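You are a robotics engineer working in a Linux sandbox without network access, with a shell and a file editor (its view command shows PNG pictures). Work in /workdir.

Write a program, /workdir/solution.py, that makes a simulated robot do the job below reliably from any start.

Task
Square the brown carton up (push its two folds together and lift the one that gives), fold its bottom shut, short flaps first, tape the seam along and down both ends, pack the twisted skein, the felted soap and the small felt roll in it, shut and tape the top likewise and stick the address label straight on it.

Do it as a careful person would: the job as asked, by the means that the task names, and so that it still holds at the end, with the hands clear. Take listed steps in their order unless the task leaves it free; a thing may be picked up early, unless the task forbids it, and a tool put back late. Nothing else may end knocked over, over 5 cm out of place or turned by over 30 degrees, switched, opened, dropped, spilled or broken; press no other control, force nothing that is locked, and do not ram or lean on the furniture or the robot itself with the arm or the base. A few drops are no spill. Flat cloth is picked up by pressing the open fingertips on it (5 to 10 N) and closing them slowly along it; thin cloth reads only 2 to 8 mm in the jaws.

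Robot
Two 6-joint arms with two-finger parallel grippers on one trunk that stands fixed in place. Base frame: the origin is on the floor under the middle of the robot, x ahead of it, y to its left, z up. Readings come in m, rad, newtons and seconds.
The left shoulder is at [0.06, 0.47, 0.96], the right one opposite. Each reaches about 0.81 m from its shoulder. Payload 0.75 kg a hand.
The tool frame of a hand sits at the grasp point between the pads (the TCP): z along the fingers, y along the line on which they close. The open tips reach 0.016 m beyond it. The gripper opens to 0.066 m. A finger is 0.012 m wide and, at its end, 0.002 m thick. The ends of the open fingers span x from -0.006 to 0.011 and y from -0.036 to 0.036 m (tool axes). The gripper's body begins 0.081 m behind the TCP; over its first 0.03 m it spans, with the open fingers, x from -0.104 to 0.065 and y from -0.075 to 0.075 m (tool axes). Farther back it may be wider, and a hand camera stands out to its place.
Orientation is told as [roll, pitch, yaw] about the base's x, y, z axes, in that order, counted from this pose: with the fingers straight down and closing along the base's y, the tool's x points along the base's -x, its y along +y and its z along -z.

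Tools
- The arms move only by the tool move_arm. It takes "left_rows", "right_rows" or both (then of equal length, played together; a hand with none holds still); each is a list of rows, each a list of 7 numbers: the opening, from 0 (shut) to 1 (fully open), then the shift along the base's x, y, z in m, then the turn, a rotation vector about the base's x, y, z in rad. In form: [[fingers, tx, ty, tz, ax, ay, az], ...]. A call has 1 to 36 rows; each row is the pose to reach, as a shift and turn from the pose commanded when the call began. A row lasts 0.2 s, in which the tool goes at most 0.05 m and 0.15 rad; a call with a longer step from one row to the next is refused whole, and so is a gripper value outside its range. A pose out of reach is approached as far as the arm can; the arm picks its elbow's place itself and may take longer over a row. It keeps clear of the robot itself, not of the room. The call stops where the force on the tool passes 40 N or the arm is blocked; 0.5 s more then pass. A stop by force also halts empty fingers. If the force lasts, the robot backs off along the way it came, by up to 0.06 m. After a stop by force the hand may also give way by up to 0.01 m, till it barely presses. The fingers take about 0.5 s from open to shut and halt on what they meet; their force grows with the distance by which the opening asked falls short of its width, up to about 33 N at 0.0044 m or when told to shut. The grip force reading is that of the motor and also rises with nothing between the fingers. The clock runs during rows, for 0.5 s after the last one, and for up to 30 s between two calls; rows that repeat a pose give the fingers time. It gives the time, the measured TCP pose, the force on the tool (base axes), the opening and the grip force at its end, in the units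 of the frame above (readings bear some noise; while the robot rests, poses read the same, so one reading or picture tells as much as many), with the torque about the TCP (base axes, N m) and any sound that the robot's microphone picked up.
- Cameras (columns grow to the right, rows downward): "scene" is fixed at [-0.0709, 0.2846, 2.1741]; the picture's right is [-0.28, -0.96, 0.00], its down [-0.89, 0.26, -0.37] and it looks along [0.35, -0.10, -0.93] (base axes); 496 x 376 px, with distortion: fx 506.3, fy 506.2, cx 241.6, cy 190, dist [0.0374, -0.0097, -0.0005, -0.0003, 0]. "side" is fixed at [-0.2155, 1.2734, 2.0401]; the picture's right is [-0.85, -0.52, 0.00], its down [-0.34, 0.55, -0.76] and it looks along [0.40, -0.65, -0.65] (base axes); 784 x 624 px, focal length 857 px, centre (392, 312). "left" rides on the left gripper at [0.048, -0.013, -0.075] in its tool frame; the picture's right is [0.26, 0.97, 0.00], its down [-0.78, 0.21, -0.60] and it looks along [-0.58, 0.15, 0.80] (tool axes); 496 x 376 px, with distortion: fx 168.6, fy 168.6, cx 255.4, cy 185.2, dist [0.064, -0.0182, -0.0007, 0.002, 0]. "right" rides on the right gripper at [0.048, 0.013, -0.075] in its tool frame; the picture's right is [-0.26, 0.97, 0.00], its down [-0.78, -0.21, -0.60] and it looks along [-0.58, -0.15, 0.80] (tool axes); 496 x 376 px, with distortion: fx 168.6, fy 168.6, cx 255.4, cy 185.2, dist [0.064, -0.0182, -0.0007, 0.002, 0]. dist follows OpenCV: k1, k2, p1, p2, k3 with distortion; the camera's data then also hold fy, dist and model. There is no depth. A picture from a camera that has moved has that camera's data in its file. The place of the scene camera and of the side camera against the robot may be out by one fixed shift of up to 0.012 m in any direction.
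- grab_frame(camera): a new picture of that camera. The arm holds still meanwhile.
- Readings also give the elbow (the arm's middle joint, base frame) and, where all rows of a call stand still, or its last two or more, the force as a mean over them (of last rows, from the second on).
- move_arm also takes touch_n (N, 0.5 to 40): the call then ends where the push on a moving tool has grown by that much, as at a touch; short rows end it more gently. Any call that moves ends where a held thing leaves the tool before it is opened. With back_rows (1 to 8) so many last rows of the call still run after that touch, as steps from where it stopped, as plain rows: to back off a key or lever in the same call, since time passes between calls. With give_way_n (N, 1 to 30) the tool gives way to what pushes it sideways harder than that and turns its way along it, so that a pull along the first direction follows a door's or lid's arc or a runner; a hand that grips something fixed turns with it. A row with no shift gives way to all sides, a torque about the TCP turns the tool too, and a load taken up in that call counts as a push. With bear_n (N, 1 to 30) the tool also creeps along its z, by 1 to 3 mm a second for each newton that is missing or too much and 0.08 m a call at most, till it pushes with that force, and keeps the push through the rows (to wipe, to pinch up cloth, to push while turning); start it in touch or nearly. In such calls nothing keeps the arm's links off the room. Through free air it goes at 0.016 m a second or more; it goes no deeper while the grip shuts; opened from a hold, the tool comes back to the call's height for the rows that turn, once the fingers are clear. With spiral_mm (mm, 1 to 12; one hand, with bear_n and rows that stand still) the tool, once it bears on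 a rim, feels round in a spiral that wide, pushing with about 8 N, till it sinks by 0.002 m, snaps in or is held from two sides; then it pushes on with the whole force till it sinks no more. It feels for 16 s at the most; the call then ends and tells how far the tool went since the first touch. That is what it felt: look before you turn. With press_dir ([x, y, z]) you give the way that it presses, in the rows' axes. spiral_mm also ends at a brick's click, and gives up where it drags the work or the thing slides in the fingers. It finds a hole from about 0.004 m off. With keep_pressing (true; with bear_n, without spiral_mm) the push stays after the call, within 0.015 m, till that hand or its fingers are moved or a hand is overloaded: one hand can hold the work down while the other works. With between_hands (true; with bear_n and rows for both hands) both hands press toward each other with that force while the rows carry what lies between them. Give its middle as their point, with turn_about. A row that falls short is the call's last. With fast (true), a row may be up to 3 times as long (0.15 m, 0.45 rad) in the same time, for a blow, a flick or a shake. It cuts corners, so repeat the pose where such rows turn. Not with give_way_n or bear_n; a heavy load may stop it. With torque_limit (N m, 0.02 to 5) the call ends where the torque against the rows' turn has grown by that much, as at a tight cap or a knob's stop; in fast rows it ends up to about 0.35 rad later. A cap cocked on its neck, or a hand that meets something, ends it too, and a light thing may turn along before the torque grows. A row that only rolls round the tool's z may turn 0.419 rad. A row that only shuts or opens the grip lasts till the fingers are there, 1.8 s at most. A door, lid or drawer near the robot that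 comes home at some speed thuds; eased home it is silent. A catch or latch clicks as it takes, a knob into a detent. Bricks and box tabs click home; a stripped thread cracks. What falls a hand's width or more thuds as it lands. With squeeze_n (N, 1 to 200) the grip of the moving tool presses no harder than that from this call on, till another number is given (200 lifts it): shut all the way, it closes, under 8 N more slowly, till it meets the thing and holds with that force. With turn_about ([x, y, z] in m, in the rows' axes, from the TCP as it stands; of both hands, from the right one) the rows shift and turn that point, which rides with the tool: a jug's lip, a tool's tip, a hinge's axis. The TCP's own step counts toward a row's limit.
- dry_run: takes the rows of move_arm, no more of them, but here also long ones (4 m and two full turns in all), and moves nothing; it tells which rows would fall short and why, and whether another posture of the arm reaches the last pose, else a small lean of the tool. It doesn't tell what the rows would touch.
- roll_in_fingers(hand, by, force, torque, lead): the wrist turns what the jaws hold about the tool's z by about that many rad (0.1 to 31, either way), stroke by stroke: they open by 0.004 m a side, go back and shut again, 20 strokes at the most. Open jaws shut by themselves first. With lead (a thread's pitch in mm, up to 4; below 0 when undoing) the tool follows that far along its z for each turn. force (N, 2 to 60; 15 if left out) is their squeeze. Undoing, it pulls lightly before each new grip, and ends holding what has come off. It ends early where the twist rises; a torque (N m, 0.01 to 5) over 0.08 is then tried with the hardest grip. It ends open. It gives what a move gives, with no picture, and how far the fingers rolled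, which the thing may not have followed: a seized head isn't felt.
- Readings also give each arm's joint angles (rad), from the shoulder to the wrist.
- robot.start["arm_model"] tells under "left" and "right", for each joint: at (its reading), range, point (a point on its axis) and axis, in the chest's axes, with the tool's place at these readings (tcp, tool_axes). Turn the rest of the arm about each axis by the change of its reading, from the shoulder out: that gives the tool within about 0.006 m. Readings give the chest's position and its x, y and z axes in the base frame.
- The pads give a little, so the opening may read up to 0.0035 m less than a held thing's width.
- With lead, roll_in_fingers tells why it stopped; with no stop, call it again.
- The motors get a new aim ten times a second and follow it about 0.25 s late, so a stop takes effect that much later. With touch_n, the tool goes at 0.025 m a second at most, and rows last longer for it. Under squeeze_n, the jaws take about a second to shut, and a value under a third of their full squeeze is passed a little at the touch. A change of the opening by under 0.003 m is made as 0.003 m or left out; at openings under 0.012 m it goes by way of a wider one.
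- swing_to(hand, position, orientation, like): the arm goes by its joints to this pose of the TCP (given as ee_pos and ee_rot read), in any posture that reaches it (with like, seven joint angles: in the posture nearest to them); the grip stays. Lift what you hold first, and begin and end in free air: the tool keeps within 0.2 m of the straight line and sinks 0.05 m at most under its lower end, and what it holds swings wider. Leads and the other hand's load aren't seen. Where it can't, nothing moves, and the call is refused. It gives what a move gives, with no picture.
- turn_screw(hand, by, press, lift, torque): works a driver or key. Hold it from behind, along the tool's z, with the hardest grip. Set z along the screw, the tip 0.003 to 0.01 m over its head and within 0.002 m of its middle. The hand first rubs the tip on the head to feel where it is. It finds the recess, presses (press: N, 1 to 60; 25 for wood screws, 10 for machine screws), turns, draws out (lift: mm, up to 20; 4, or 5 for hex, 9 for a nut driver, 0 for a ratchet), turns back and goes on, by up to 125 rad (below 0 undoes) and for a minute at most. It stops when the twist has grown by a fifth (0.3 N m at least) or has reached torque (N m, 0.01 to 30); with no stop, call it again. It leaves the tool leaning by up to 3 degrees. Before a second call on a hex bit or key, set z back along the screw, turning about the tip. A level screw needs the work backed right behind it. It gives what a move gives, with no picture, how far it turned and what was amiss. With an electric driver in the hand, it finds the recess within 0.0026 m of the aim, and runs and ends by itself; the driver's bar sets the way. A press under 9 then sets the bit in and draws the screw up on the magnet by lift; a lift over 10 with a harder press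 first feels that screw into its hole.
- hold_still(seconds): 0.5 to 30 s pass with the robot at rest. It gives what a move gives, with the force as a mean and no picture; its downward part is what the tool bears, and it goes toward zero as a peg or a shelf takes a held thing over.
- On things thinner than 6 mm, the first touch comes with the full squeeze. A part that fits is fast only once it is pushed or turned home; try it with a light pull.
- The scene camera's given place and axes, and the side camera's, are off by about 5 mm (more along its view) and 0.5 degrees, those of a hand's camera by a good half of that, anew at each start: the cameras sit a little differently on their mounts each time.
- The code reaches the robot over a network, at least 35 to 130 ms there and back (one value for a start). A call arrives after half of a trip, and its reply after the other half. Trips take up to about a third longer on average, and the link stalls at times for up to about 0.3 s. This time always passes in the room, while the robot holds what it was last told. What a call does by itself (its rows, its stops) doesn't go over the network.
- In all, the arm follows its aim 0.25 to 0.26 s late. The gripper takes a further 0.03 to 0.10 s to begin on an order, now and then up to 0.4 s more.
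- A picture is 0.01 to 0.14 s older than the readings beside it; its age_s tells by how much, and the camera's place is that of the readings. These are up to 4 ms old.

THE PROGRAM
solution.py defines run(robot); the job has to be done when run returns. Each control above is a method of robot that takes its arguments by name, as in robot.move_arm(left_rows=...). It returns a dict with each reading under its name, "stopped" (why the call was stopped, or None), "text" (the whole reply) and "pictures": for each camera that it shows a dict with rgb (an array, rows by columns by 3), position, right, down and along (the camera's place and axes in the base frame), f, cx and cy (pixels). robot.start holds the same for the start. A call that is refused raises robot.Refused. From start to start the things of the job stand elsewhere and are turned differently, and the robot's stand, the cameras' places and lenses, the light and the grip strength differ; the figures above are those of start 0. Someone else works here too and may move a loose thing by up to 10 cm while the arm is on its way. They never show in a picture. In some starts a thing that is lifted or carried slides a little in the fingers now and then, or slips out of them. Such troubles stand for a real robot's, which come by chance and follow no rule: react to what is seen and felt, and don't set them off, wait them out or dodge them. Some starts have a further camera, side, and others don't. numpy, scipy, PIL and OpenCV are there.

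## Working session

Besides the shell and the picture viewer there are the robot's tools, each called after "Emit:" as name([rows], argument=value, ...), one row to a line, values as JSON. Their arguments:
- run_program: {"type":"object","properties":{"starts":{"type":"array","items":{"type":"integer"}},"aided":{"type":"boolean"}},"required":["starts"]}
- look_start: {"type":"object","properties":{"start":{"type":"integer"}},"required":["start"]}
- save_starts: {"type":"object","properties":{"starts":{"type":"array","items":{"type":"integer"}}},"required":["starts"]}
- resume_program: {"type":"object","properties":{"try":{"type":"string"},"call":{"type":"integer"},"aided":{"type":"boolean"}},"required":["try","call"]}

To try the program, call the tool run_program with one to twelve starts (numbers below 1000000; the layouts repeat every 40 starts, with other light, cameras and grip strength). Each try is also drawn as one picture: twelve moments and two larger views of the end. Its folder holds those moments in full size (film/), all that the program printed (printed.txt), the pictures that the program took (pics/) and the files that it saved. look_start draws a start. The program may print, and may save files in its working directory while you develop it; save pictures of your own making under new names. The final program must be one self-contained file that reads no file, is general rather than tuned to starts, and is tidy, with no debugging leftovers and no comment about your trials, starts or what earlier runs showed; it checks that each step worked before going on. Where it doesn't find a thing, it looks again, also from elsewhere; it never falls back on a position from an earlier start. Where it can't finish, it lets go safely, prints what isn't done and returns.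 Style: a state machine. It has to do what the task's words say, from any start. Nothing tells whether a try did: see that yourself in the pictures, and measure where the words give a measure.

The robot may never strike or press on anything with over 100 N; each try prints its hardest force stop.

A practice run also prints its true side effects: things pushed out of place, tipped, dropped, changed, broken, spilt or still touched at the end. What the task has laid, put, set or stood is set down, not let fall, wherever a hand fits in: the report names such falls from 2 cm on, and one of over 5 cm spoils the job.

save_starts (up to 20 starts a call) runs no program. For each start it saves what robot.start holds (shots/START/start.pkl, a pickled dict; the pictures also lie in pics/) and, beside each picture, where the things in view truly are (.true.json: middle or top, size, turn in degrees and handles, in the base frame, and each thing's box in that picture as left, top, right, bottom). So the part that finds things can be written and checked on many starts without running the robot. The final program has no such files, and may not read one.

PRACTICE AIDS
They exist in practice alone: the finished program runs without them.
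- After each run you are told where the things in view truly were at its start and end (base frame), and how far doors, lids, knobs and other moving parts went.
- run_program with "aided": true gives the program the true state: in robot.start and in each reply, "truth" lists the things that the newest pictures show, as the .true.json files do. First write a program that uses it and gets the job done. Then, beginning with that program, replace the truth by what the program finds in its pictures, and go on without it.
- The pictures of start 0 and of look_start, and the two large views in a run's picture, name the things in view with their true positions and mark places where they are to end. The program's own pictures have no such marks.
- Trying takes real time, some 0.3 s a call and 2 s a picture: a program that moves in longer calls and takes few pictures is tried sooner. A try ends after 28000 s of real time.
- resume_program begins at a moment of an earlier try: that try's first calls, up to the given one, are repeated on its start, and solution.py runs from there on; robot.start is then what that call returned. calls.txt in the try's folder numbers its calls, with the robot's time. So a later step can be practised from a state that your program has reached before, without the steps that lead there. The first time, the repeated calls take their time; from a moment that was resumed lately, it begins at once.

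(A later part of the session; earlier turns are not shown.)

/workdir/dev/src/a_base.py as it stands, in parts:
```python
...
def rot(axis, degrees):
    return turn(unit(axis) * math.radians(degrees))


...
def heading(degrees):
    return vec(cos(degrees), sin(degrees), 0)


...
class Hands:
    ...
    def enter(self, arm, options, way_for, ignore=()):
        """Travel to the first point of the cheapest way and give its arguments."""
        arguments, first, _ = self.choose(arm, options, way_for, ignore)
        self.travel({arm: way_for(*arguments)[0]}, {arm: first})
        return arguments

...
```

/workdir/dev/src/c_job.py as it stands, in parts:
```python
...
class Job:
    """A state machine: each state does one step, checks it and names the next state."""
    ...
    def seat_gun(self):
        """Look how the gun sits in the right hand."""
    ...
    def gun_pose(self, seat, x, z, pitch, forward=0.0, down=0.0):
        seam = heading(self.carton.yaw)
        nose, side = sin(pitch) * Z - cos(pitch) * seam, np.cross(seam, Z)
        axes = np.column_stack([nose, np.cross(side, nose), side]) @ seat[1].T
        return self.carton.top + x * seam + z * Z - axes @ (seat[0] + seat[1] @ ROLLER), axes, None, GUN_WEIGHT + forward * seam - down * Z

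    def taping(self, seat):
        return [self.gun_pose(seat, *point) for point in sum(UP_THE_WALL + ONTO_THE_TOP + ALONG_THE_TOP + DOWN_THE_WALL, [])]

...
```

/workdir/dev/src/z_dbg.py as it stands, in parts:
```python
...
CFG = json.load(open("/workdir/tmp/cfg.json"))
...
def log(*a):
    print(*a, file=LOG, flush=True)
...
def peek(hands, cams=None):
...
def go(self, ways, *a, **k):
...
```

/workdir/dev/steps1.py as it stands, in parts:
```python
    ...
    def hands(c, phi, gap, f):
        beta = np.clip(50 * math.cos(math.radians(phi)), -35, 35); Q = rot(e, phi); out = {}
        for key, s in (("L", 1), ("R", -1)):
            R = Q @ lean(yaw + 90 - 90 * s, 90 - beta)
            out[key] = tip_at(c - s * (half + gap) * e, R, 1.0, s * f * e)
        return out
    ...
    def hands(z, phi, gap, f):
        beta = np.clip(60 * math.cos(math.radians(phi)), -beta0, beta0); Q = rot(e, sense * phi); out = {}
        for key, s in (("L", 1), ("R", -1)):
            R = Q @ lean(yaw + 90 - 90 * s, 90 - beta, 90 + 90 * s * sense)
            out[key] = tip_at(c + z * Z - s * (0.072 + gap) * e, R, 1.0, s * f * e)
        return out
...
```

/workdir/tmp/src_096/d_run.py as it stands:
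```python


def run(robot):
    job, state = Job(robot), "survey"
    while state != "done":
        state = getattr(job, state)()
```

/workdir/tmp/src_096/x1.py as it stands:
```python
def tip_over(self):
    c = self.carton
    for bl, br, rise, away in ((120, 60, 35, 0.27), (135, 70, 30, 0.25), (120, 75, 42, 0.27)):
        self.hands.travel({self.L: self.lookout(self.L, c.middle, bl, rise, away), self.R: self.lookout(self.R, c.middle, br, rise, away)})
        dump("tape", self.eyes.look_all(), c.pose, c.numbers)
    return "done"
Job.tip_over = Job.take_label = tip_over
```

```bash
cd /workdir && cat dev/src/d_run.py; echo ------; cat dev/src/z_dbg.py; echo ------; cat dev/src/x1.py; echo -----; cat dev/mk.sh; wc -c dev/src/*.py
```

```text
def run(robot):
    job, state = Job(robot), "survey"
    while state != "done":
        state = job.step(state)
------


# ---------------------------------------------------------------- development aids
import pickle, time, os, glob, traceback, json
np.set_printoptions(precision=3, suppress=True, linewidth=200)
CFG = json.load(open("/workdir/tmp/cfg.json"))
LOG = open("log.txt", "w")
def log(*a):
    print(*a, file=LOG, flush=True)
def say(*a):
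    print(*a); log(*a)
class Spy:
    Refused = Exception
    def __init__(self, robot):
        self.robot, self.start, self.n, self.truth, self.last, self.Refused = robot, robot.start, 0, {}, robot.start, robot.Refused
    def move_arm(self, **k):
        self.n += 1; self.last = self.robot.move_arm(**k); r = self.last["stopped"]
        if r: (log if "as much as was asked" in r or "left the tool" in r and not (JOB[0].R.holds or "left hand" in r) else say)(f"  STOP {self.n}", r[8:90])
        for line in self.last["text"].split("\n"):
            if "out of reach" in line: log("  FAR", line[:10], line[58:260])
        return self.last
    def swing_to(self, **k):
        self.n += 1; self.last = self.robot.swing_to(**k); log(f" [{self.n} flip {k['hand']}]", self.last["stopped"]); return self.last
    def grab_frame(self, **k):
        self.n += 1; r = self.robot.grab_frame(**k)
        self.truth.update({t["name"]: {**t, "n": self.n} for t in r.get("truth", [])}); return r
    def __getstate__(self):
        return {k: v for k, v in self.__dict__.items() if k in ("n", "truth")}
    def fresh(self, age=3):
        return {k: t for k, t in self.truth.items() if t["n"] > self.n - age}
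_row = Arm.row
def row(self, p, R, gain):
    miss = self.ik(p, R)[1]
    if miss > 0.002:
        self.missed = max(getattr(self, "missed", 0), miss)
    return _row(self, p, R, gain)
Arm.row = row
_go = Hands.go
SHORTS = {"left bottom flap": "lb", "right bottom flap": "rb", "front bottom flap": "fb", "back bottom flap": "bb", "left top flap": "lt", "right top flap": "rt", "front top flap": "ft", "back top flap": "bt", "left wall": "W", "right wall": "W", "back wall": "Wb"}
def peek(hands, cams=None):
    spy = hands.robot; cams = cams or CFG.get("cams", ["scene"]); n0 = spy.n
    for c in cams: spy.grab_frame(camera=c)
    T = spy.fresh(len(cams)); c = T.get("brown carton"); spy.n = n0
    for t in T.values(): t["n"] = n0 - 10
    A = {SHORTS[k[13:]]: round(t["now"], 1) for k, t in T.items() if k[13:] in SHORTS}
    out = " ".join(f"{k}{v}" for k, v in sorted(A.items()) if v) + (f" c {c['centre']} {c['yaw']:.0f} t{c.get('tilt')}" if c else "")
    for name in CFG.get("things", []):
        t = T.get(NAMES[name]); out += f" {name} {t['centre']} {t['yaw']:.0f} t{t.get('tilt')}" if t else ""
    t, job = T.get("teal tape gun"), JOB[0]
    if t and c and hands.R.holds == "gun" and job.seat:
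        G = hands.R.R @ job.seat[1]; a, b = unit(G @ vec(-0.093, -0.018, 0)), unit(np.subtract(t["handles"][0], t["centre"]))
        G = turn(np.cross(a, b)) @ G; r = t["centre"] + G @ ROLLER; mid, yaw = true_middle(T, job.carton); e = heading(yaw)
        out += f" ROLLER {(1000 * vec((r - mid) @ e, (r - mid) @ heading(yaw + 90), r[2] - job.carton.top[2])).round()} psi {wrap(math.degrees(math.atan2(G[2, 0], -G[:, 0] @ e)) + 180) - 180:.0f} err {((hands.R.p + hands.R.R @ job.roller - r) * 1000).round()} axis {np.degrees(G[:, 2] @ e):.1f} {np.degrees(G[2, 2]):.1f}"
    log("      ", out); return T
JOB = [None]
def true_middle(T, carton):
    c, e = np.array(T["brown carton"]["centre"]), heading(T["brown carton"]["yaw"])
    n = np.cross(Z, e); n *= np.sign(n @ (carton.middle - c))
    return c + 0.072 * n, carton.yaw + wrap(T["brown carton"]["yaw"] - carton.yaw, 180)
def go(self, ways, *a, **k):
    import sys
    f = sys._getframe(1); where = f"{f.f_code.co_name}:{f.f_lineno}"
    if f.f_code.co_name in CFG.get("peek", []):
        ways = {x: [w] if isinstance(w, tuple) else list(w) for x, w in ways.items()}; n = max(map(len, ways.values())); m = CFG.get("every", 1)
        for i in range(0, n, m):
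            go1(self, {x: w[min(i, len(w) - 1):i + m] for x, w in ways.items()}, where, *a, **{**k, "free": k.get("free") and i + m >= n}); peek(self)
    else:
        go1(self, ways, where, *a, **k)
def go1(self, ways, where, *a, **k):
    n = len(self.heard)
    r = None
    try:
        _go(self, ways, *a, **k)
    except Stopped as ex:
        r = ex
    log(f" [{self.robot.n} {self.robot.last['time_s']:.0f}s {where}]", *(f"{x.name[0]} {x.tip} e{((x.p - x.aim[0]) * 1000).round().astype(int)} r{np.degrees(norm(rotvec(x.R @ x.aim[1].T))):.0f} F{x.force.round().astype(int)} w{x.width}" for x in ways))
    for x in ways:
        if getattr(x, "missed", 0):
            (say if x.missed > 0.008 else log)(f"  REACH {where} {x.name} short {x.missed:.3f} to {x.aim[0]} q {x.aim_q.round(2)}"); x.missed = 0.0
        if norm(x.q - x.aim_q) > 0.5:
            say(f"  OFF {self.robot.n} {where} {x.name} q {x.q.round(2)} aim {x.aim_q.round(2)}")
    if self.heard[n:]:
        log("   heard", self.heard[n:][:200])
    if r:
        log("  ^ raised in", where); raise r
Hands.go = go
_choose = Hands.choose
def choose(self, arm, *a, **k):
    r = _choose(self, arm, *a, **k); (say if r[2] > 2.5 else log)(f"  choose {arm.name}", [round(float(v), 3) for v in r[0]], r[1].round(1), f"{r[2]:.2f}"); return r
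Hands.choose = choose
SPY = [None]
def dump(tag, views, *more):
    pickle.dump(([(v.rgb, v.camera, v.position, v.axes, v.K, v.dist, v.gain) for v in views], SPY[0].fresh(len(views)), *more), open(f"{tag}{SPY[0].n:03d}.pkl", "wb"))
def carton_error(c, numbers, T):
    k = Carton(c.pose, 0, 0, 0); k.numbers = numbers; out = []
    for f in range(4):
        m = k.crease(f)[0]
        t = min((t for n, t in T.items() if n.endswith("flap")), key=lambda t: norm(m - t["pivot"]), default=None)
        out.append("?" if not t or norm(m - t["pivot"]) > 0.045 else f"{'{:.0f},{:.0f},{:.0f}'.format(*((m - t['pivot']) * 1000))}@{numbers[4 + f]:.0f}/{t['now']:.0f}")
    return " ".join(out)
_fit = Carton.fit
def fit(self, views, span, doubt=()):
    t0 = time.process_time(); numbers, share = _fit(self, views, span, doubt)
    if self.pose == "lying": dump("fit", views, self.pose, self.numbers.copy(), span, doubt, numbers)
    log(f"  fit {SPY[0].n} {self.pose} {numbers[0]:.3f} {numbers[1]:.3f} {numbers[2]:.0f} sh{numbers[3]:.0f} q{share:.2f}", carton_error(self, numbers, SPY[0].fresh()), f"{time.process_time() - t0:.0f}s")
    return numbers, share
Carton.fit = fit
_find_carton = find_carton
def find_carton(cartons, views, flaps, widest):
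    numbers, share, c = _find_carton(cartons, views, flaps, widest); e = carton_error(c, numbers, SPY[0].fresh())
    dump("fit", views, c.pose, c.numbers.copy(), widest, flaps, numbers)
    bad = share < 0.72 or SPY[0].truth and ("?" in e or any(max(map(abs, v[:3])) > 10 or abs(v[3] - v[4]) > 14 and min(v[3:]) < 82 for v in (list(map(float, re.split("[,@/]", w))) for w in e.split())))
    (say if CFG.get("fits") or bad else log)(f"  FIT {SPY[0].n} {c.pose[:3]} {numbers[0]:.3f} {numbers[1]:.3f} {numbers[2]:.0f} sh{numbers[3]:.0f} q{share:.2f}", e if SPY[0].truth else numbers[4:].round())
    return numbers, share, c
_find_flat = find_flat
def find_flat(views, *a):
    p, share = _find_flat(views, *a); t = SPY[0].fresh(len(views)).get("brown carton")
    log("  flat", p, f"{share:.2f}", t and (t["centre"], t["yaw"])); return p, share
NAMES = dict(skein='twisted skein', roll='small felt roll', soap='felted soap', gun='teal tape gun', label='address label')
_spot = spot
_tape_shown = Carton.tape_shown
def tape_shown(self, views):
    import sys
    if sys._getframe(1).f_code.co_name == "fit": return _tape_shown(self, views)
    r = _tape_shown(self, views); dump("tape", views, self.pose, self.numbers); (log if r.min() > 0.25 else say)("  tape", r.round(2)); return r
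Carton.tape_shown = tape_shown
_init = Trouble.__init__
def init(self, *a):
    _init(self, *a); log("  TROUBLE", *a)
Trouble.__init__ = init
_watch = Job.watch
def watch(self, *a, **k):
    _watch(self, *a, **k); c = self.carton
    if len(a) < 2: log("  tips", *(((x.tip - c.top) @ rot(Z, c.yaw) * 1000).round() for x in (self.L, self.R) if x not in a))
Job.watch = watch
def spot(name, views, *a, **k):
    p, score = _spot(name, views, *a, **k); t = SPY[0].fresh(len(views) * 2).get(NAMES[name])
    if len(views) < 5: dump("spot", views, name, a, p)
    log("  spot", name, p, f"{score:.2f}", t and f"err {((p[:2] - t['centre'][:2]) * 1000).round()} {wrap(p[2] - t['yaw'] - 90 * (name == 'label'), 180):.0f}"); return p, score
_held = find_held_gun
def find_held_gun(view, p, R):
    seat, share = _held(view, p, R)
    log(f"  held {np.degrees(np.arctan2(seat[1][2, 0], seat[1][0, 0])):.0f} roller {(seat[0] + seat[1] @ ROLLER)} q{share:.2f}"); return seat, share
def key(r):
    return np.r_[r["left_ee_pos"], r["right_ee_pos"], r["left_ee_rot"], r["right_ee_rot"], r["time_s"] * 0.002]
def run(robot):
    spy = SPY[0] = Spy(robot); job, state = Job(spy), "survey"; JOB[0] = job
    if robot.start["time_s"] > 1:
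        f = min(sorted(glob.glob("/workdir/runs/*/state*.key"), reverse=True), key=lambda f: round(norm(np.loadtxt(f) - key(robot.start)), 3))
        state, old = unpack(open(f[:-3] + "pkl", "rb").read()); print("resumed", f[14:], state, f"{norm(np.loadtxt(f) - key(robot.start)):.3f}")
        if norm(np.loadtxt(f) - key(robot.start)) > 0.05: return
        state = CFG.get("as", {}).get(state, state)
        spy.n, spy.truth = old.hands.robot.n, old.hands.robot.truth; old.hands.robot = spy
        for x in (old.L, old.R): x.__dict__.setdefault("way_back", None)
        if "taped" not in old.__dict__: old.taped = set(CFG.get("taped", []))
        old.go = old.hands.go; old.hands.heard = ''; job.__dict__.update(old.__dict__)
    trail, seen = [], {}
    try:
        while state != "done":
            open(f"state{spy.n:03d}.pkl", "wb").write(pack((state, job))); np.savetxt(f"state{spy.n:03d}.key", key(spy.last))
            log("==", state, spy.n); trail.append(f"{state.replace('fold_', '')}@{spy.n}"); seen[state] = seen.get(state, 0) + 1
            if not hasattr(job, state) or seen[state] > CFG.get('max', 5) or state == CFG.get("stop") and seen[state] >= CFG.get("nth", 1) and len(trail) > 1:
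                break
            state = job.step(state)
    except Exception:
        say("".join(traceback.format_exc().splitlines(True)[-4:]))
    print(" ".join(trail), "->", state)
import io
CLASSES = dict(Job=Job, Hands=Hands, Arm=Arm, Eyes=Eyes, Carton=Carton, Spy=Spy)
def pack(x):
    class P(pickle.Pickler):
        def persistent_id(self, o):
            return o.__name__ if isinstance(o, type) and o in CLASSES.values() else None
    go_, x[1].go = x[1].go, None
    b = io.BytesIO(); P(b).dump(x); x[1].go = go_; return b.getvalue()
def unpack(b):
    class U(pickle.Unpickler):
        def persistent_load(self, i):
            return CLASSES[i]
    return U(io.BytesIO(b)).load()
_roll_tape = Job.roll_tape
def roll_tape(self, st):
    n = _roll_tape(self, st); log(f" rips{n}"); return n
Job.roll_tape = roll_tape
------
def tape(self):
    R, left = self.R, heading(self.carton.yaw + 90); seam = heading(self.carton.yaw)
    self.hands.enter(R, [(0.0,)], lambda: self.taping(self.seat), ["carton", "hand"])
    def P(*a): return self.gun_pose(self.seat, *a)
    def rec(*a):
        r = self.hands.robot.last; log("TRIAL", *a, self.hands.heard, "F", (R.force @ rot(Z, self.carton.yaw)).round(), "T", (np.array(r["right_wrist_torque"]) @ rot(Z, self.carton.yaw)).round(2), R.width); peek(self.hands)
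    for z, pitch in ((-0.05, -55), (-0.028, -70)):
        self.go({R: P(0.15, z, pitch)})
        for f in (3, 5, 7, 9, 11, 13):
            self.hands.heard = ""
            self.go({R: [P(0.135, z - 0.003, pitch), P(0.123, z - 0.003, pitch), P(0.119, z - 0.003, pitch, -f), P(0.119, z + 0.004, pitch, -f)]}, step=0.007)
            rec(z, pitch, f)
            self.go({R: P(0.135, z, pitch)}, step=0.01)
            if self.hands.heard: break
    self.go({R: [P(0.15, 0.05, -90), P(0.08, 0.04, -105)]})
    for x, d in ((0.08, 0.004), (0.04, 0.0)):
        for f in (2, 3.5, 5, 6.5, 8, 10):
            self.hands.heard = ""
            self.go({R: [P(x + d, 0.025, -105), P(x + d, 0.012, -105), P(x + d, 0.012, -105, 0, f), P(x - d, 0.012, -105, 0, f)]}, step=0.007)
            rec("top", x, f)
            self.go({R: P(x, 0.025, -105)}, step=0.01)
            if self.hands.heard: break
    return "done"
Job.tape = tape
-----
#!/bin/bash
# usage: mk.sh '{"stop":"state"}' [extra.py]  builds the debug program;  mk.sh final   builds the plain one
cd /workdir/dev/src
if [ "$1" = final ]; then cat a_base.py b_eyes.py c_job.py d_run.py > /workdir/solution.py
else echo "$1" > /workdir/tmp/cfg.json; cat a_base.py b_eyes.py c_job.py d_run.py z_dbg.py $2 > /workdir/solution.py; fi
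python3 -m py_compile /workdir/solution.py
 22819 dev/src/a_base.py
 29431 dev/src/b_eyes.py
 50905 dev/src/c_job.py
   115 dev/src/d_run.py
   984 dev/src/t1.py
  1408 dev/src/x1.py
   809 dev/src/x2.py
   333 dev/src/x3.py
 11068 dev/src/z_dbg.py
117872 total
```

```bash
cd /workdir && cat dev/src/b_eyes.py
```

```text
# ---------------------------------------------------------------- pictures

CARD = vec(170, 136, 99)
# Lowest and highest hue, saturation and brightness, once the carton has been made to look like CARD.
COLOURS = {"purple": ((240, 0.22, 30), (325, 1, 300)), "pink": ((335, 0.3, 120), (376, 1, 400)),
           "green": ((80, 0.28, 45), (140, 1, 300)), "teal": ((152, 0.34, 55), (200, 1, 300)),
           "white": ((0, 0, 150), (360, 0.17, 600)), "card": ((18, 0.25, 25), (46, 0.85, 260))}
# Parts of things: colour, height, middle, half sizes, corner radius, and half the width of a paper band round it.
PARTS = {"skein": [("purple", 0.018, (0, 0), (0.075, 0.018), 0.016, 0.018)],
         "roll": [("green", 0.019, (0, 0), (0.065, 0.019), 0.004, 0.018)],
         "soap": [("pink", 0.016, (0, 0), (0.041, 0.027), 0.018, 0.012)],
         "gun": [("teal", 0.054, (0.04, 0.0085), (0.037, 0.037), 0.037, 0), ("teal", 0.029, (-0.093, -0.018), (0.06, 0.012), 0.004, 0)],
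         "label": [("white", 0.075, (0, 0), (0.057, 0.038), 0, 0)]}


class View:
    """One picture, with the place of its camera."""

    def __init__(self, picture, camera, arm=None, gain=1.0):
        self.rgb, self.camera, self.arm, self.gain = np.ascontiguousarray(picture["rgb"]), camera, arm, gain
        self.given = np.array(picture["position"], float), np.column_stack([picture[k] for k in ("right", "down", "along")])
        self.K = np.array([[picture["f"], 0, picture["cx"]], [0, picture.get("fy", picture["f"]), picture["cy"]], [0, 0, 1]])
        self.dist = np.array(picture.get("dist", np.zeros(5)), float)
        if arm:
            self.raw, self.model = arm.raw, arm.fk(arm.raw[2])[:2]
        smooth = cv2.GaussianBlur(self.rgb.astype(np.float32), (0, 0), 0.8)
        self.log = np.log(smooth + 10)
        bright, dull = smooth.max(axis=2), smooth.min(axis=2)
        grey = ((bright < 115) & (bright - dull < 0.18 * bright + 5)).astype(np.uint8)
        self.robot = cv2.dilate(cv2.morphologyEx(grey, cv2.MORPH_OPEN, np.ones((4, 4))), np.ones((5, 5)))
        self.position, self.axes = self.given
        self.responses = {}

    def place(self, mount):
        """Correct the camera's place for its mount (turn, shift) and for the offsets of the arm that bears it."""
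        position, axes = self.given
        position, axes = position + axes @ mount[3:], axes @ turn(mount[:3])
        if self.arm:
            (p, _, q), (p0, R0) = self.raw, self.model
            p1, R1 = self.arm.pose(q + self.arm.offset)
            position, axes = p + p1 - p0 + R1 @ R0.T @ (position - p), R1 @ R0.T @ axes
        self.position, self.axes = position, axes
        return self

    def project(self, points):
        local = (points - self.position) @ self.axes
        depth = np.maximum(local[..., 2], 1e-6)
        x, y = local[..., 0] / depth, local[..., 1] / depth
        k1, k2, p1, p2, k3 = self.dist
        r2 = np.minimum(x * x + y * y, 4.0)
        scale = 1 + r2 * (k1 + r2 * (k2 + r2 * k3))
        u = (x * scale + 2 * p1 * x * y + p2 * (r2 + 2 * x * x)) * self.K[0, 0] + self.K[0, 2]
        v = (y * scale + 2 * p2 * x * y + p1 * (r2 + 2 * y * y)) * self.K[1, 1] + self.K[1, 2]
        return np.where((r2 < 4.0)[..., None], np.stack([u, v], axis=-1), -1e3)

    def bearings(self, pixels):
        """Directions in the camera's own axes."""
        flat = cv2.undistortPoints(np.asarray(pixels, float).reshape(-1, 1, 2), self.K, self.dist)[:, 0]
        return units(np.column_stack([flat, np.ones(len(flat))]))

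    def on_plane(self, pixels, z):
        rays = self.bearings(pixels) @ self.axes.T
        return self.position + rays * ((z - self.position[2]) / np.minimum(rays[:, 2:], -1e-3))

    @staticmethod
    def at(image, pixels, outside=0):
        column, row = np.rint(pixels[..., 0]).astype(int), np.rint(pixels[..., 1]).astype(int)
        inside = (column > 1) & (row > 1) & (column < image.shape[1] - 2) & (row < image.shape[0] - 2)
        values = image[row * inside, column * inside]
        values[~inside] = outside
        return values

    def clear(self, pixels):
        return self.at(self.robot, pixels, 1) == 0

    def mask(self, colour):
        """Which pixels have this colour; dark print counts as part of white paper."""
        hsv = cv2.cvtColor((cv2.GaussianBlur(self.rgb, (0, 0), 0.6) * self.gain).astype(np.float32), cv2.COLOR_RGB2HSV)
        low, high = COLOURS[colour]
        hsv[..., 0] = (hsv[..., 0] - low[0]) % 360 + low[0]
        mask = ((hsv >= low) & (hsv <= high)).all(axis=2).astype(np.uint8)
        if colour == "white":
            cv2.drawContours(mask, cv2.findContours(mask, cv2.RETR_EXTERNAL, cv2.CHAIN_APPROX_SIMPLE)[0], -1, 1, -1)
        return mask

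    def shows(self, colour, points):
        """1 where points have this colour, -1 where they have another, 0 where they can't be seen."""
        pixels = self.project(points)
        return np.where(self.at(self.mask(colour), pixels) > 0, 1.0, -1.0 * self.clear(pixels))

    def sees(self, points, panels):
        """Which points no panel (corner and two sides) hides."""
        seen = np.ones(len(points), bool)
        away = np.linalg.norm(points - self.position, axis=1)
        for corner, a, b in panels:
            inverse = np.linalg.inv(np.column_stack([a, b, np.cross(a, b)]))
            eye, ray = inverse @ (self.position - corner), (points - self.position) @ inverse.T
            k = -eye[2] / np.where(np.abs(ray[:, 2]) < 1e-9, 1e-9, ray[:, 2])
            hit = eye[:2] + k[:, None] * ray[:, :2]
            seen &= ~((k > 0) & ((1 - k) * away > 0.008) & (np.abs(hit - 0.5) < 0.51).all(axis=1))
        return seen

    def across(self, points, tangents):
        """Pixels of points on edges, and the directions across these edges."""
        pixels = self.project(points)
        along = units(self.project(points + 0.001 * tangents) - pixels)
        return pixels, along[..., ::-1] * [1, -1]

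    def edges(self, shape, window):
        """For the shape's points that show an edge within the window: their numbers and the planes that hold the edges."""
        points, tangents, panels = shape
        pixels, normals = self.across(points, tangents)
        which = np.flatnonzero(self.clear(pixels) & self.sees(points, panels))
        if not len(which):
            return which, np.zeros((0, 3)), 0
        pixels, normals = pixels[which], normals[which]
        width = np.clip(window * self.K[0, 0] / np.linalg.norm(points[which] - self.position, axis=1), 1.2, 9.0)[:, None]
        steps = np.arange(-16, 16.1, 0.5)
        line = (pixels[:, None] + steps[:, None] * normals[:, None]).astype(np.float32)
        profile = cv2.remap(self.log, line[..., 0], line[..., 1], cv2.INTER_LINEAR, borderMode=cv2.BORDER_REPLICATE)
        slope = np.linalg.norm(np.gradient(profile, axis=1), axis=2) * self.clear(line)
        weight = np.minimum(slope, 0.12) * np.exp(-0.5 * (steps / width) ** 2)
        found = weight.max(axis=1) > 0.018
        off = (weight ** 4 @ steps) / ((weight ** 4).sum(axis=1) + 1e-20)
        spot, along = pixels + off[:, None] * normals, normals[:, ::-1] * [1, -1]
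        return which[found], units(np.cross(self.bearings(spot), self.bearings(spot + along)))[found], len(which)

    def gaps(self, points, planes):
        """How far points lie off the planes of their edges, in units of the expected error."""
        local = (points - self.position) @ self.axes
        return (local * planes).sum(axis=1) / (0.0008 + 0.3 * np.linalg.norm(local, axis=1) / self.K[0, 0])

    def response(self, spread):
        """For six directions, how much of an edge lies within so many pixels, over what is usual around."""
        if spread in self.responses:
            return self.responses[spread]
        gx, gy = (cv2.Sobel(self.log, -1, *order, scale=0.125) for order in ((1, 0), (0, 1)))
        slopes = [np.linalg.norm(gx * cos(a) + gy * sin(a), axis=2) for a in range(0, 180, 30)]
        size = 2 * int(spread) + 1
        maps = []
        for k, slope in enumerate(slopes):
            edge = np.clip((slope - slopes[k - 3] - 0.008) / 0.05, 0, 1) * (self.robot == 0)
            edge = cv2.GaussianBlur(cv2.dilate(edge.astype(np.float32), np.ones((size, size))), (0, 0), 0.5 + 0.5 * spread)
            maps.append((edge - cv2.blur(edge, (8 * size + 9,) * 2)) * (self.robot == 0))
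        return self.responses.setdefault(spread, np.stack(maps, axis=-1))

    def match(self, response, points, tangents):
        """The response at points on edges."""
        pixels, normals = self.across(points, tangents)
        bins = np.rint(np.arctan2(normals[..., 1], normals[..., 0]) / math.radians(30)).astype(int) % 6
        return np.take_along_axis(self.at(response, pixels), bins[..., None], axis=-1)[..., 0]


def soften(residuals, scale):
    """Residuals whose squares grow only slowly beyond the scale, so that strays count little."""
    return scale * np.sign(residuals) * np.sqrt(np.log1p((residuals / scale) ** 2))


def outline(lines, panels=()):
    """A shape: points along lines (start, end, number of points), their directions, and the panels that may hide them."""
    points = [a + np.outer((np.arange(n) + 0.5) / n, b - a) for a, b, n in lines]
    return np.vstack(points), np.vstack([np.tile(unit(b - a), (n, 1)) for a, b, n in lines]), list(panels)


def moved(shape, t, R):
    points, tangents, panels = shape
    return points @ R.T + t, tangents @ R.T, [(R @ c + t, R @ a, R @ b) for c, a, b in panels]


def placed(shape, x, y, yaw):
    return moved(shape, vec(x, y, TABLE), rot(Z, yaw))


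def search(shape, views, guess, span, turn_span, step):
    """The places (x, y, yaw) on the table around a guess where a shape meets most edges, the best first."""
    offsets = np.arange(-span, span + 1e-6, step)
    shifts = np.array([(dx, dy, 0) for dx in offsets for dy in offsets])
    yaws = guess[2] + np.arange(-turn_span, turn_span + 1e-6, 400 * step)
    scores = np.zeros((len(yaws), len(shifts)))
    for view in views:
        response = view.response(min(4, int(0.6 * step * view.K[0, 0] / norm(view.position - level(guess)))))
        for k, yaw in enumerate(yaws):
            points, tangents, panels = placed(shape, *guess[:2], yaw)
            seen = np.flatnonzero(view.sees(points, panels))[::2]
            scores[k] += view.match(response, points[seen] + shifts[:, None], tangents[seen]).sum(axis=1)
    peaks = []
    for flat in np.argsort(-scores, axis=None)[:300]:
        k, i = divmod(flat, len(shifts))
        peak = vec(guess[0] + shifts[i, 0], guess[1] + shifts[i, 1], yaws[k])
        if all(norm((peak - other) * vec(1, 1, 0.002)) > 2.5 * step for other in peaks):
            peaks.append(peak)
    return peaks[:3]


def refine(shape_of, start, spread, views, windows=(0.007, 0.004, 0.003, 0.002), play=0.0):
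    """Fit the numbers of a shape to the edges in the views, whose cameras may be out of place by some play.

    Also gives the share of its visible points that lie on an edge.
    """
    y, share = np.zeros(len(start) + 3 * len(views) * bool(play)), 0.0

    def split(y):
        shifts = play * y[len(start):].reshape(-1, 3) if play else np.zeros((len(views), 3))
        return start + y[:len(start)] * spread, shifts

    def gaps(y):
        numbers, shifts = split(y)
        points = shape_of(numbers)[0]
        return np.concatenate([view.gaps(points[which] + shift, planes) for view, shift, (which, planes, _) in zip(views, shifts, found)])

    for window in windows:
        shape = shape_of(split(y)[0])
        found = [view.edges(moved(shape, shift, np.eye(3)), window) for view, shift in zip(views, split(y)[1])]
        y = least_squares(lambda y: np.r_[soften(gaps(y), 1.5), 2 * y], y, max_nfev=5).x
        share = (np.abs(gaps(y)) < 1.5).sum() / (sum(f[2] for f in found) + 20)
    return split(y)[0], share


def stencil(part, yaw, cell, size):
    """Weights on a grid: 1 on the turned part, -1 in a margin round it."""
    _, _, middle, half, radius, band = part
    steps = cell * np.arange(-size, size + 1)
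    local = np.abs(np.stack(np.meshgrid(steps, steps, indexing="ij"), axis=-1) @ rot(Z, yaw)[:2, :2] - middle)
    out = local - half + radius
    gap = np.linalg.norm(np.maximum(out, 0), axis=2) + np.minimum(out.max(axis=2), 0) - radius
    weight = np.interp(gap, [-0.004, 0.004, 0.009, 0.013], [1, -1, -1, 0])
    return (weight * (local[..., 0] >= band)).astype(np.float32)


def spot(name, views, guess, span, base=TABLE):
    """The place (x, y, yaw) of a thing within a span of a guess, by its colours; and how well it shows."""
    parts = PARTS[name]
    radius = max(norm(np.abs(part[2]) + part[3]) for part in parts) + 0.013
    place, yaws = vec(*guess[:2], 0), np.arange(-90, 90, 7.5)
    for cell, span in ((0.005, span), (0.002, 0.016)):
        size, reach = round(radius / cell), round(span / cell)
        steps = cell * np.arange(-size - reach, size + reach + 1)
        grid = np.stack(np.meshgrid(place[0] + steps, place[1] + steps, [base], indexing="ij"), axis=-1)[:, :, 0]
        scores, whole = 0.0, 0.0
        for part in parts:
            shown = np.array([view.shows(part[0], grid + part[1] * Z) for view in views])
            seen = np.abs(shown).sum(axis=0)
            evidence = ((shown.sum(axis=0) + seen) / (2 * seen + 1e-6) - 0.3 * (seen > 0)).astype(np.float32)
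            stencils = [stencil(part, place[2] + yaw, cell, size) for yaw in yaws]
            scores = scores + np.array([cv2.matchTemplate(evidence, s, cv2.TM_CCORR) for s in stencils])
            whole += (stencils[0] * ((stencils[0] > 0) - 0.3)).sum()
        weight = np.maximum(0.0, scores - scores.max() + (1e-6 if cell > 0.002 else 0.04) * whole)
        shifts = steps[size:-size]
        place += [np.sum(weight * axis) / weight.sum() for axis in (shifts[:, None], shifts, yaws[:, None, None])]
        yaws = np.arange(-15, 15.1, 1.5)
    return place, scores.max() / whole


def flat_carton():
    """The flat carton about the middle of its lower long wall; x runs from its left fold to its right fold."""
    lines = [(vec(-0.105, -0.05, 0.004), vec(-0.105, 0.05, 0.004), 8), (vec(0.245, -0.05, 0.008), vec(0.245, 0.05, 0.008), 8)]
    for k in (1, -1):
        for (x0, y0), (x1, y1), z, n in (((-0.1, 0.1215), (0.03, 0.1215), 0.002, 10), ((0.04, 0.1215), (0.24, 0.1215), 0.011, 16),
                                         ((-0.1015, 0.055), (-0.1015, 0.115), 0.004, 6), ((0.035, 0.055), (0.035, 0.115), 0.01, 6),
                                         ((0.2415, 0.055), (0.2415, 0.115), 0.008, 6)):
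            lines.append((vec(x0, k * y0, z), vec(x1, k * y1, z), n))
    return outline(lines)


def find_flat(views, guess, span, turn_span):
    """The place of the flat carton, and how well it shows."""
    flat = flat_carton()
    best = sorted(views, key=lambda v: -v.clear(v.project(placed(flat, *guess)[0])).sum())[:5]
    return max((refine(lambda x: placed(flat, *x), peak, (0.02, 0.02, 5), views)
                for peak in search(flat, best, guess, span, turn_span, 0.012)), key=lambda fit: fit[1])


FAR, LEFT, NEAR, RIGHT = range(4)
FLAPS = LEFT, RIGHT, FAR, NEAR


class Carton:
    """The squared carton. Its numbers: x, y, heading of the far end, shear, and the angles of the upper flaps."""

    # How it is turned from standing, how high the middle of its walls lies and how far it reaches below that.
    POSES = {"lying": (rot(X, 90), 0.074, 0.1205), "bottom up": (np.eye(3), 0.1215, 0.1205),
             "on end": (rot(Y, -90), 0.109, 0.052), "upright": (np.eye(3), 0.052, 0.052)}

    def __init__(self, pose, x, y, yaw, shear=0.0):
        self.pose, self.numbers = pose, vec(x, y, yaw, shear, 0, 0, 0, 0)
        self.attitude, self.lift, self.foot = self.POSES[pose]

    @property
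    def middle(self):
        return level(self.numbers, TABLE + self.lift)

    @property
    def top(self):
        return self.middle + 0.053 * Z

    @property
    def yaw(self):
        return self.numbers[2]

    @property
    def flaps(self):
        return self.numbers[4:]

    @staticmethod
    def creases(shear):
        """For each flap: the middle of its crease, half the crease's run, and the direction into the carton."""
        end, across = (LONG / 2 + 0.002) * X, (SHORT / 2 + 0.002) * heading(90 + shear)
        return [(k * middle + (HIGH / 2 - lower) * Z, k * run, k * inward) for k in (1, -1)
                for middle, run, inward, lower in ((end, across, -heading(shear), 0.004), (across, end, -Y, 0.0))]

    def crease(self, flap):
        """The middle of a crease, its direction, the direction into the carton and that of the flap when it stands."""
        axes, (middle, run, inward) = rot(Z, self.yaw) @ self.attitude, self.creases(self.numbers[3])[flap]
        return self.middle + axes @ middle, axes @ unit(run), axes @ inward, axes @ Z

    def on_flap(self, flap, angle, radius, off=0.0):
        """A point so far from the crease and so far off the outer face."""
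        middle, _, inward, up = self.crease(flap)
        return middle + (radius * sin(angle) - off * cos(angle)) * inward + (radius * cos(angle) + off * sin(angle)) * up

    def shape(self, numbers, flaps=FLAPS, walls=True):
        """The edges of these flaps and of the walls."""
        lines, panels, creases = [], [], self.creases(numbers[3])
        for flap, (middle, run, inward) in enumerate(creases):
            angle, n = numbers[4 + flap], round(norm(run) / 0.008)
            out, half, foot = FLAP * (sin(angle) * inward + cos(angle) * Z), run - BOARD * unit(run), level(middle, -self.foot)
            panels += [(middle - half, 2 * half, out), (foot - run, 2 * run, middle - foot)]
            if flap in flaps:
                lines += [(middle + out - half, middle + out + half, n)]
                lines += [(middle + k * half + 0.15 * out, middle + k * half + out, 5) for k in (1, -1)]
            if walls:
                corner = foot + run * (-1) ** flap - 0.0012 * (inward + creases[(flap + 1) % 4][2])
                lines += [(foot - run - 0.0017 * inward, foot + run - 0.0017 * inward, n), (middle - half, middle + half, n // 2 + 2),
                          (corner, level(corner, HIGH / 2), round((self.foot + HIGH / 2) / 0.013))]
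        lift = self.lift * (cos(numbers[3]) if self.pose == "lying" else 1.0)
        return placed(moved(outline(lines, panels), lift * Z, self.attitude), *numbers[:3])

    def looks(self, numbers):
        """What gives its shape near these numbers: shut, it shows no flaps, for tape may hide the seam."""
        return functools.partial(self.shape, flaps=FLAPS if min(numbers[5], numbers[7]) < 75 else ())

    def blocks(self):
        return [(c + (a + b) / 2, np.column_stack([unit(a), unit(b), unit(np.cross(a, b))]), vec(norm(a), norm(b), BOARD) / 2)
                for c, a, b in self.shape(self.numbers)[2]]

    def flap_angle(self, numbers, flap, views):
        """The angle at which a flap meets most of the edges that the rest of the carton does not account for."""
        points, tangents, panels = self.shape(numbers, set(FLAPS) - {flap})
        angles = np.arange(-90, 91, 4.0) if flap % 2 else np.arange(-28, 121, 4.0)
        shapes = [self.shape(np.where(np.arange(8) == 4 + flap, angle, numbers), [flap], False) for angle in angles]
        scores = np.zeros(len(angles))
        for view in views:
            away = norm(view.position - self.crease(flap)[0])
            spread, weight = int(np.clip(0.0035 * view.K[0, 0] / away, 1, 4)), np.interp(away, [0.12, 0.22, 1], [0.15, 1, 2])
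            dashes = view.project(points[:, None] + tangents[:, None] * vec([-0.012], [0.012]))[view.sees(points, panels)]
            fresh = cv2.polylines(1 - view.robot, np.rint(dashes[dashes.min(axis=(1, 2)) > -900]).astype(np.int32), False, 0, 2 * spread + 2)
            foreign = (1 - view.robot) * (1 - view.mask("card"))
            for k, (edge, along, hiding) in enumerate(shapes):
                gain = (view.match(view.response(spread), edge, along) - 0.25) * view.at(fresh, view.project(edge)) * view.sees(edge, hiding)
                face = (edge + edge.mean(axis=0)) / 2
                loss = view.at(foreign, view.project(face))[view.sees(face, hiding)].sum()
                scores[k] += weight * (gain[:-10].sum() + gain[-10:].sum() / 2 - 0.25 * loss)
        if flap % 2 and numbers[8 - flap] > 75:
            scores[-1] = max(0.0, scores[-1])
        return angles[np.argmax(scores - np.minimum(0.04 * np.abs(angles - numbers[4 + flap]), 1.5))]

    def fit(self, views, span, flaps=()):
        """Its numbers within a span of its place, with the angles of these flaps sought anew; and how well they show."""
        fits, body = [], moved(self.looks(self.numbers)(np.r_[0, 0, 0, self.numbers[3:]]), -TABLE * Z, np.eye(3))
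        for peak in search(body, views, self.numbers[:3], span, 8 + 220 * span, 0.006 if span < 0.05 else 0.012) if span else [self.numbers[:3]]:
            numbers = refine(self.looks(self.numbers), np.r_[peak, self.numbers[3:]], (0.02, 0.02, 8, 15) + (1,) * 4, views, (0.012, 0.008))[0]
            if flaps and (Carton(self.pose, *numbers[:3]).tape_shown(views)[:7] > 0.3).sum() >= 4:
                numbers[4:] = 90
            else:
                for flap in flaps:
                    numbers[4 + flap] = self.flap_angle(numbers, flap, views)
            fits.append(refine(self.looks(numbers), numbers, (0.02, 0.02, 8, 10) + (8,) * 4, views, (0.008, 0.005, 0.003, 0.002), 0.0025))
        return max(fits, key=lambda fit: fit[1])

    def tape_shown(self, views):
        """Along the seam, then on the end walls: how much more orange the middle is than the card beside it."""
        end, axes = LONG / 2 + 0.004, rot(Z, self.yaw)
        spots = [(vec(x, 0, 0), Z) for x in np.linspace(-0.09, 0.09, 7)] + [(vec(k * end, 0, -z), k * X) for k in (1, -1) for z in (0.016, 0.03)]

        def contrast(view, point, normal):
            pixels = view.project(self.top + (point + np.outer((-0.008, 0, 0.008, -0.055, -0.045, 0.045, 0.055), Y)) @ axes.T)
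            clear, orange = view.clear(pixels), view.at(view.log, pixels) @ vec(1, 0, -1)
            if unit(view.position - self.top - axes @ point) @ axes @ normal < (0.15 if view.arm else 0.35) or not (clear[1] and clear[3:].any()):
                return -math.inf
            return np.median(orange[:3]) - np.median(orange[3:][clear[3:]])

        return np.array([max(contrast(view, *place) for view in views) for place in spots])


def find_carton(cartons, views, flaps, widest):
    """Of the poses that the carton may be in, the one that shows best: its numbers, how well they show, and that pose."""
    fits = []
    for span in (0.0, 0.03, widest):
        fits = [max(fits + [(*carton.fit(views, span, flaps), carton) for carton in cartons], key=lambda fit: fit[1])]
        if fits[0][1] > 0.8:
            break
    return fits[0]


HANDLE, ROLLER, HUB = vec(-0.05, -0.018, 0), vec(0.1415, -0.0505, 0), vec(0.04, 0.0085, 0)


def gun_seat(tilt, roll=0.0, yaw=0.0, *slid):
    """The tape gun's origin and axes in the frame of the tool that holds it."""
    axes = lean(0, tilt, 180).T @ turn(np.radians([roll, 0, yaw]))
    return -axes @ (HANDLE + (slid or NONE)), axes


def find_held_gun(view, p, R):
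    """The tape gun's seat in the tool at p, R, and how well it shows."""
    lines = [(HUB + 0.024 * Z + r * heading(a - 4), HUB + 0.024 * Z + r * heading(a + 4), 1) for r in (0.037, 0.054) for a in range(0, 360, 8)]
    lines += [(vec(-0.11, v, 0.013), vec(-0.021, v, 0.013), 14) for v in (-0.0285, -0.0075)]
    shape = outline(lines + [(vec(-0.017, -0.025, 0.013), vec(-0.017, -0.011, 0.013), 6)])
    view.robot[:] = 0
    x, share = max((refine(lambda x: moved(moved(shape, *gun_seat(*x)), p, R), (tilt, 0, 0, 0, 0, 0), (8, 3, 3, 0.01, 0.003, 0.005),
                           [view], (0.01, 0.006, 0.004, 0.002, 0.0015)) for tilt in range(15, 56, 10)), key=lambda fit: fit[1])
    return gun_seat(*x), share


def matches(views):
    """Pairs of bearings to the same features: numbers of the two views and the bearing in each."""
    sift, matcher, features, rows = cv2.SIFT_create(nfeatures=1200, contrastThreshold=0.02), cv2.BFMatcher(), [], []
    for view in views:
        grey = cv2.resize(cv2.cvtColor(view.rgb, cv2.COLOR_RGB2GRAY), None, fx=2, fy=2, interpolation=cv2.INTER_CUBIC)
        spots, codes = sift.detectAndCompute(grey, cv2.resize(1 - view.robot, None, fx=2, fy=2))
        features.append((view.bearings(np.array([s.pt for s in spots]) / 2 - 0.25), codes) if len(spots) > 10 else None)
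    for i, j in itertools.combinations(range(len(views)), 2):
        if features[i] is None or features[j] is None:
            continue
        pairs = [a for a, b in matcher.knnMatch(features[i][1], features[j][1], k=2) if a.distance < 0.7 * b.distance]
        a, b = features[i][0][[m.queryIdx for m in pairs]], features[j][0][[m.trainIdx for m in pairs]]
        good = np.abs(np.cross(a @ views[i].axes.T, b @ views[j].axes.T) @ unit(views[j].position - views[i].position)) < 0.12
        if good.sum() >= 8:
            rows += [(i, j, *x, *y) for x, y in zip(a[good], b[good])][::1 + good.sum() // 50]
    return np.array(rows)


class Eyes:
    """Takes pictures and works out where the cameras and the hands truly are."""

    def __init__(self, hands):
        self.hands = hands
        self.mounts = {camera: np.zeros(6) for camera in ("left", "right", "scene")}
        self.gains = dict.fromkeys(self.mounts, 1.0)

    def look(self, arm=None):
        camera = arm.name if arm else "scene"
        picture = self.hands.robot.grab_frame(camera=camera)["pictures"][camera]
        return View(picture, camera, arm, self.gains[camera]).place(self.mounts[camera])

    def look_all(self):
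        return [self.look(self.hands.L), self.look(self.hands.R), self.look()]

    def calibrate(self, views):
        """Fit joint offsets, camera mounts and the flat carton's place to features and edges; gives that place."""
        arms, pairs, flat = (self.hands.L, self.hands.R), matches(views), flat_carton()
        first, second = pairs[:, 0].astype(int), pairs[:, 1].astype(int)
        per_arm = [0.02] * 3 + [0.07] * 3 + [0.004] * 3 + [0.005] * 3 + [0.003] * 3
        spread = np.array(per_arm * 2 + [0.01] * 3 + [0.012] * 3 + [0.05, 0.05, 10])
        base = np.zeros(len(spread))

        def apply(y):
            x = base + y * spread
            for arm, part in zip(arms, (x[:15], x[15:30])):
                arm.offset, arm.shift, self.mounts[arm.name] = part[:6], part[6:9], part[9:]
            self.mounts["scene"] = x[30:36]
            for view in views:
                view.place(self.mounts[view.camera])
            return x[36:]

        def residuals(y, scale, found=None):
            points = placed(flat, *apply(y))[0]
            places, axes = np.array([v.position for v in views]), np.array([v.axes for v in views])
            a, b = np.einsum("nij,nj->ni", axes[first], pairs[:, 2:5]), np.einsum("nij,nj->ni", axes[second], pairs[:, 5:])
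            na, nb = np.cross(places[second] - places[first], a), np.cross(places[second] - places[first], b)
            parts = [soften((na * b).sum(axis=1) / np.sqrt((na ** 2 + nb ** 2).sum(axis=1)) / 0.003, scale), 2 * y]
            if found:
                gaps = [v.gaps(points[which], planes) for v, (which, planes, _) in zip(views, found)]
                return np.concatenate(parts + [soften(np.concatenate(gaps), scale)])
            drift = [np.mean([v.position - v.given[0] for v in views if v.arm is arm], axis=0) / 0.002 for arm in arms]
            return np.concatenate(parts + drift)

        y = np.zeros(len(spread))
        for scale in (10, 3, 1.5):
            y = least_squares(residuals, y, args=(scale,), max_nfev=8).x
        apply(y)
        base[36:], share = find_flat(views, (0.44, 0.12, -90), 0.24, 48)
        for window in (0.01, 0.006, 0.003, 0.002):
            shape = placed(flat, *apply(y))
            found = [view.edges(shape, window * (1.5 if view.arm is None else 1)) for view in views]
            y = least_squares(residuals, y, args=(1.5, found), max_nfev=5).x
        place = apply(y)
        for arm in arms:
            arm.correct()
            arm.adopt()
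        self.balance(views, place)
        return place, share

    def balance(self, views, place):
        """Even out each camera's brightness and colour cast on the flat carton."""
        face = outline([(vec(-0.1, y, 0.008), vec(0.24, y, 0.008), 16) for y in (-0.09, -0.03, 0.03, 0.09)])
        points, seen = placed(face, *place)[0], {camera: [np.zeros((0, 3))] for camera in self.gains}
        for view in views:
            pixels = view.project(points)
            seen[view.camera].append(view.at(view.rgb, pixels)[view.clear(pixels)])
        for camera, colours in seen.items():
            if sum(map(len, colours)) > 10:
                self.gains[camera] = CARD / np.median(np.vstack(colours), axis=0)
        for view in views:
            view.gain = self.gains[view.camera]


def table_front(views):
    """The x of the table's front edge."""
    xs = np.arange(0.16, 0.45, 0.003)
    points = np.array([[(x, y, TABLE) for y in np.arange(-0.4, 0.5, 0.015)] for x in xs])
    return xs[np.argmax(sum(view.match(view.response(1), points, Y).sum(axis=1) for view in views))]
```

```bash
cd /workdir && cat > dev/src/x1.py <<'EOF'
def tape(self):
    R, left = self.R, heading(self.carton.yaw + 90); seam = heading(self.carton.yaw)
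    self.hands.enter(R, [(0.0,)], lambda: self.taping(self.seat), ["carton", "hand"])
    def P(*a): return self.gun_pose(self.seat, *a)
    def rec(*a):
        r = self.hands.robot.last; log("TRIAL", *a, self.hands.heard, "F", (R.force @ rot(Z, self.carton.yaw)).round(), "T", (np.array(r["right_wrist_torque"]) @ rot(Z, self.carton.yaw)).round(2), R.width); peek(self.hands)
    pitch = CFG["pitch"]
    for f in CFG["fs"]:
        self.hands.heard = ""
        self.seat_gun()
        self.go({R: [P(0.14, 0.0, pitch)]})
        self.go({R: [P(0.123, -0.003, pitch), P(0.119, -0.003, pitch, -f), P(0.119, -0.025, pitch, -f)]}, step=0.007)
        rec(pitch, f, "a")
        self.go({R: [P(0.119, -0.048, pitch, -f)]}, step=0.007)
        rec(pitch, f, "b")
        self.go({R: P(0.14, -0.045, pitch)}, step=0.01)
        if self.hands.heard: break
    self.go({R: [P(0.15, 0.05, -90)]})
    peek(self.hands, ["scene", "right"])
    return "done"
Job.tape = tape
EOF
dev/mk.sh '{"pitch":-70,"fs":[3,4.5,6,7.5,9],"cams":["scene"]}' x1.py; ls runs | tail -8; cat dev/lg.sh; cat dev/sim.py | head -80; cat tmp/s1.py
```

```text
099_start5
100_start4
100_start5
100_start6
100_start7
101_start6
102_start6
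103_start6
#!/bin/bash
# lg.sh run from to : log between calls
awk -v a=$2 -v b=$3 '/^== /{n=$3} n>=a && n<b' /workdir/runs/$1/log.txt | sed 's/  */ /g; s/\[ /[/g; s/ \]/]/g' | cut -c1-${4:-170}
"""Kinematic stand-in for the robot: follows commands exactly, no pictures."""
exec(open('/workdir/dev/off.py').read()); exec(open('/workdir/dev/src/c_job.py').read())
np.set_printoptions(precision=2)
OUT = []
def _go(self, ways, step=0.03, swing=0.11, **k):
    ways = {arm: [way] if isinstance(way, tuple) else list(way) for arm, way in ways.items()}
    rows = self.fill(ways, {arm: (*arm.aim, arm.grip, arm.push) for arm in ways}, step, swing)
    who = sys._getframe(1).f_code.co_name; miss = {a: 0 for a in ways}; hit = 0; sing = {a: 9 for a in ways}; room = 0
    for i in range(len(next(iter(rows.values())))):
        for arm in ways:
            p, A, arm.grip, arm.push = rows[arm][i]; miss[arm] = max(miss[arm], arm.ik(p, A)[1]); arm.row(p, A, 5); arm.p, arm.R = arm.aim; arm.q = arm.aim_q; sing[arm] = min(sing[arm], abs(arm.q[4]))
            room = max(room, overlap(arm.balls(*arm.aim), self.solid['table'] + self.solid['stand']), overlap(arm.balls(*arm.aim, 0), self.solid['stand']))
        hit = max(hit, overlap(self.L.balls(*self.L.aim), self.R.blocks()))
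    for arm in ways:
        if miss[arm] > 0.004: OUT.append(f"!{who} {arm.name[0]} short {miss[arm]:.3f}")
        if sing[arm] < 0.15: OUT.append(f'!{who} {arm.name[0]} sing {sing[arm]:.2f}')
    if room > 0: OUT.append(f'!{who} room {room:.3f}')
    if hit > 0.004: OUT.append(f"!{who} hands {hit:.3f}")
Hands.go = _go
_choose = Hands.choose
def choose(self, arm, *a, **k):
    r = _choose(self, arm, *a, **k); OUT.append(f"{arm.name[0]}{[round(float(v), 3) if abs(v) < 1 and v else int(v) for v in r[0]]}{r[2]:.1f}".replace(" ", "")); return r
Hands.choose = choose
WIDTH = [0.003]
_jaws = Hands.jaws
def jaws(self, arms, grip, push=None):
    _jaws(self, arms, grip, push)
    for a in arms: a.width = max(grip * JAWS, WIDTH[0])
Hands.jaws = jaws
def watch(self, *arms, **k):
    if arms: self.hands.travel({arm: self.lookout(arm, self.carton.middle) for arm in arms})
    self.solid["carton"] = self.carton.blocks()
Job.watch = watch
Job.locate = lambda *a, **k: True
Job.stands_still = lambda *a, **k: True
NAMES = dict(skein='twisted skein', roll='small felt roll', soap='felted soap', gun='teal tape gun', label='address label')
def make(s):
    job = Job(Fake(pickle.load(open(f'/workdir/shots/{s}/start.pkl', 'rb')))); T = lay.things(s)
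    job.front = T['leaflet']['centre'][0] - 0.385 if 'leaflet' in T else 0.3
    job.solid["back"] = [between((job.front + 0.35, -0.02, 0), (1, 0.7, 1.04)), between((job.front + 0.49, -1, 0), (1, 1, 1.1))]
    for k, n in NAMES.items():
        if n in T: job.note(k, vec(*T[n]['centre'][:2], T[n]['yaw'] + 90 * (k == 'label')))
        else: job.solid[k] = []
    OUT.clear(); JOB[0] = job; return job

def flip(self, arm, q):
    arm.aim, arm.aim_q = arm.pose(q), q; arm.p, arm.R = arm.aim; OUT.append("flip" + arm.name[0])
Hands.flip = flip
TILT = [0]; JOB = [None]
def find_held_gun(*a):
    return (gun_seat(TILT[0]) if TILT[0] else JOB[0].seat), 1
Eyes.look = lambda *a: None
_rt = Job.roll_tape
def rt(self, st):
    _rt(self, st); self.hands.heard = "snap"; return 9
Job.roll_tape = rt
exec(open('/workdir/dev/sim.py').read())
n = 0
for s in range(40):
  for pose in ("bottom up", "upright"):
    job = make(s)
    if 'gun' not in job.places: continue
    job.carton = Carton(pose, 0, 0, 0); job.carton = Carton(pose, *job.taping_berth()); job.carton.flaps[:] = 90
    job.watch(job.L, job.R); job.hands.travel({job.L: tip_at(job.carton.top - 0.07 * heading(job.carton.yaw), lean(job.carton.yaw, 35))}); WIDTH[0] = 0.022; OUT.clear()
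    job.take_gun(); TILT[0] = 56; job.right_gun(); TILT[0] = min(range(20, 46, 5), key=lambda t: job.seat_cost(gun_seat(t))); job.right_gun(); job.tape(); job.put_gun()
    if any('!' in o or 'flip' in o for o in OUT) or s == 0:
        n += 1
        if n < 14: print(s, pose[0], job.carton.numbers[:2], job.places['gun'], *[o for o in OUT if o[0] != 'l'][:7])
print(n)
```

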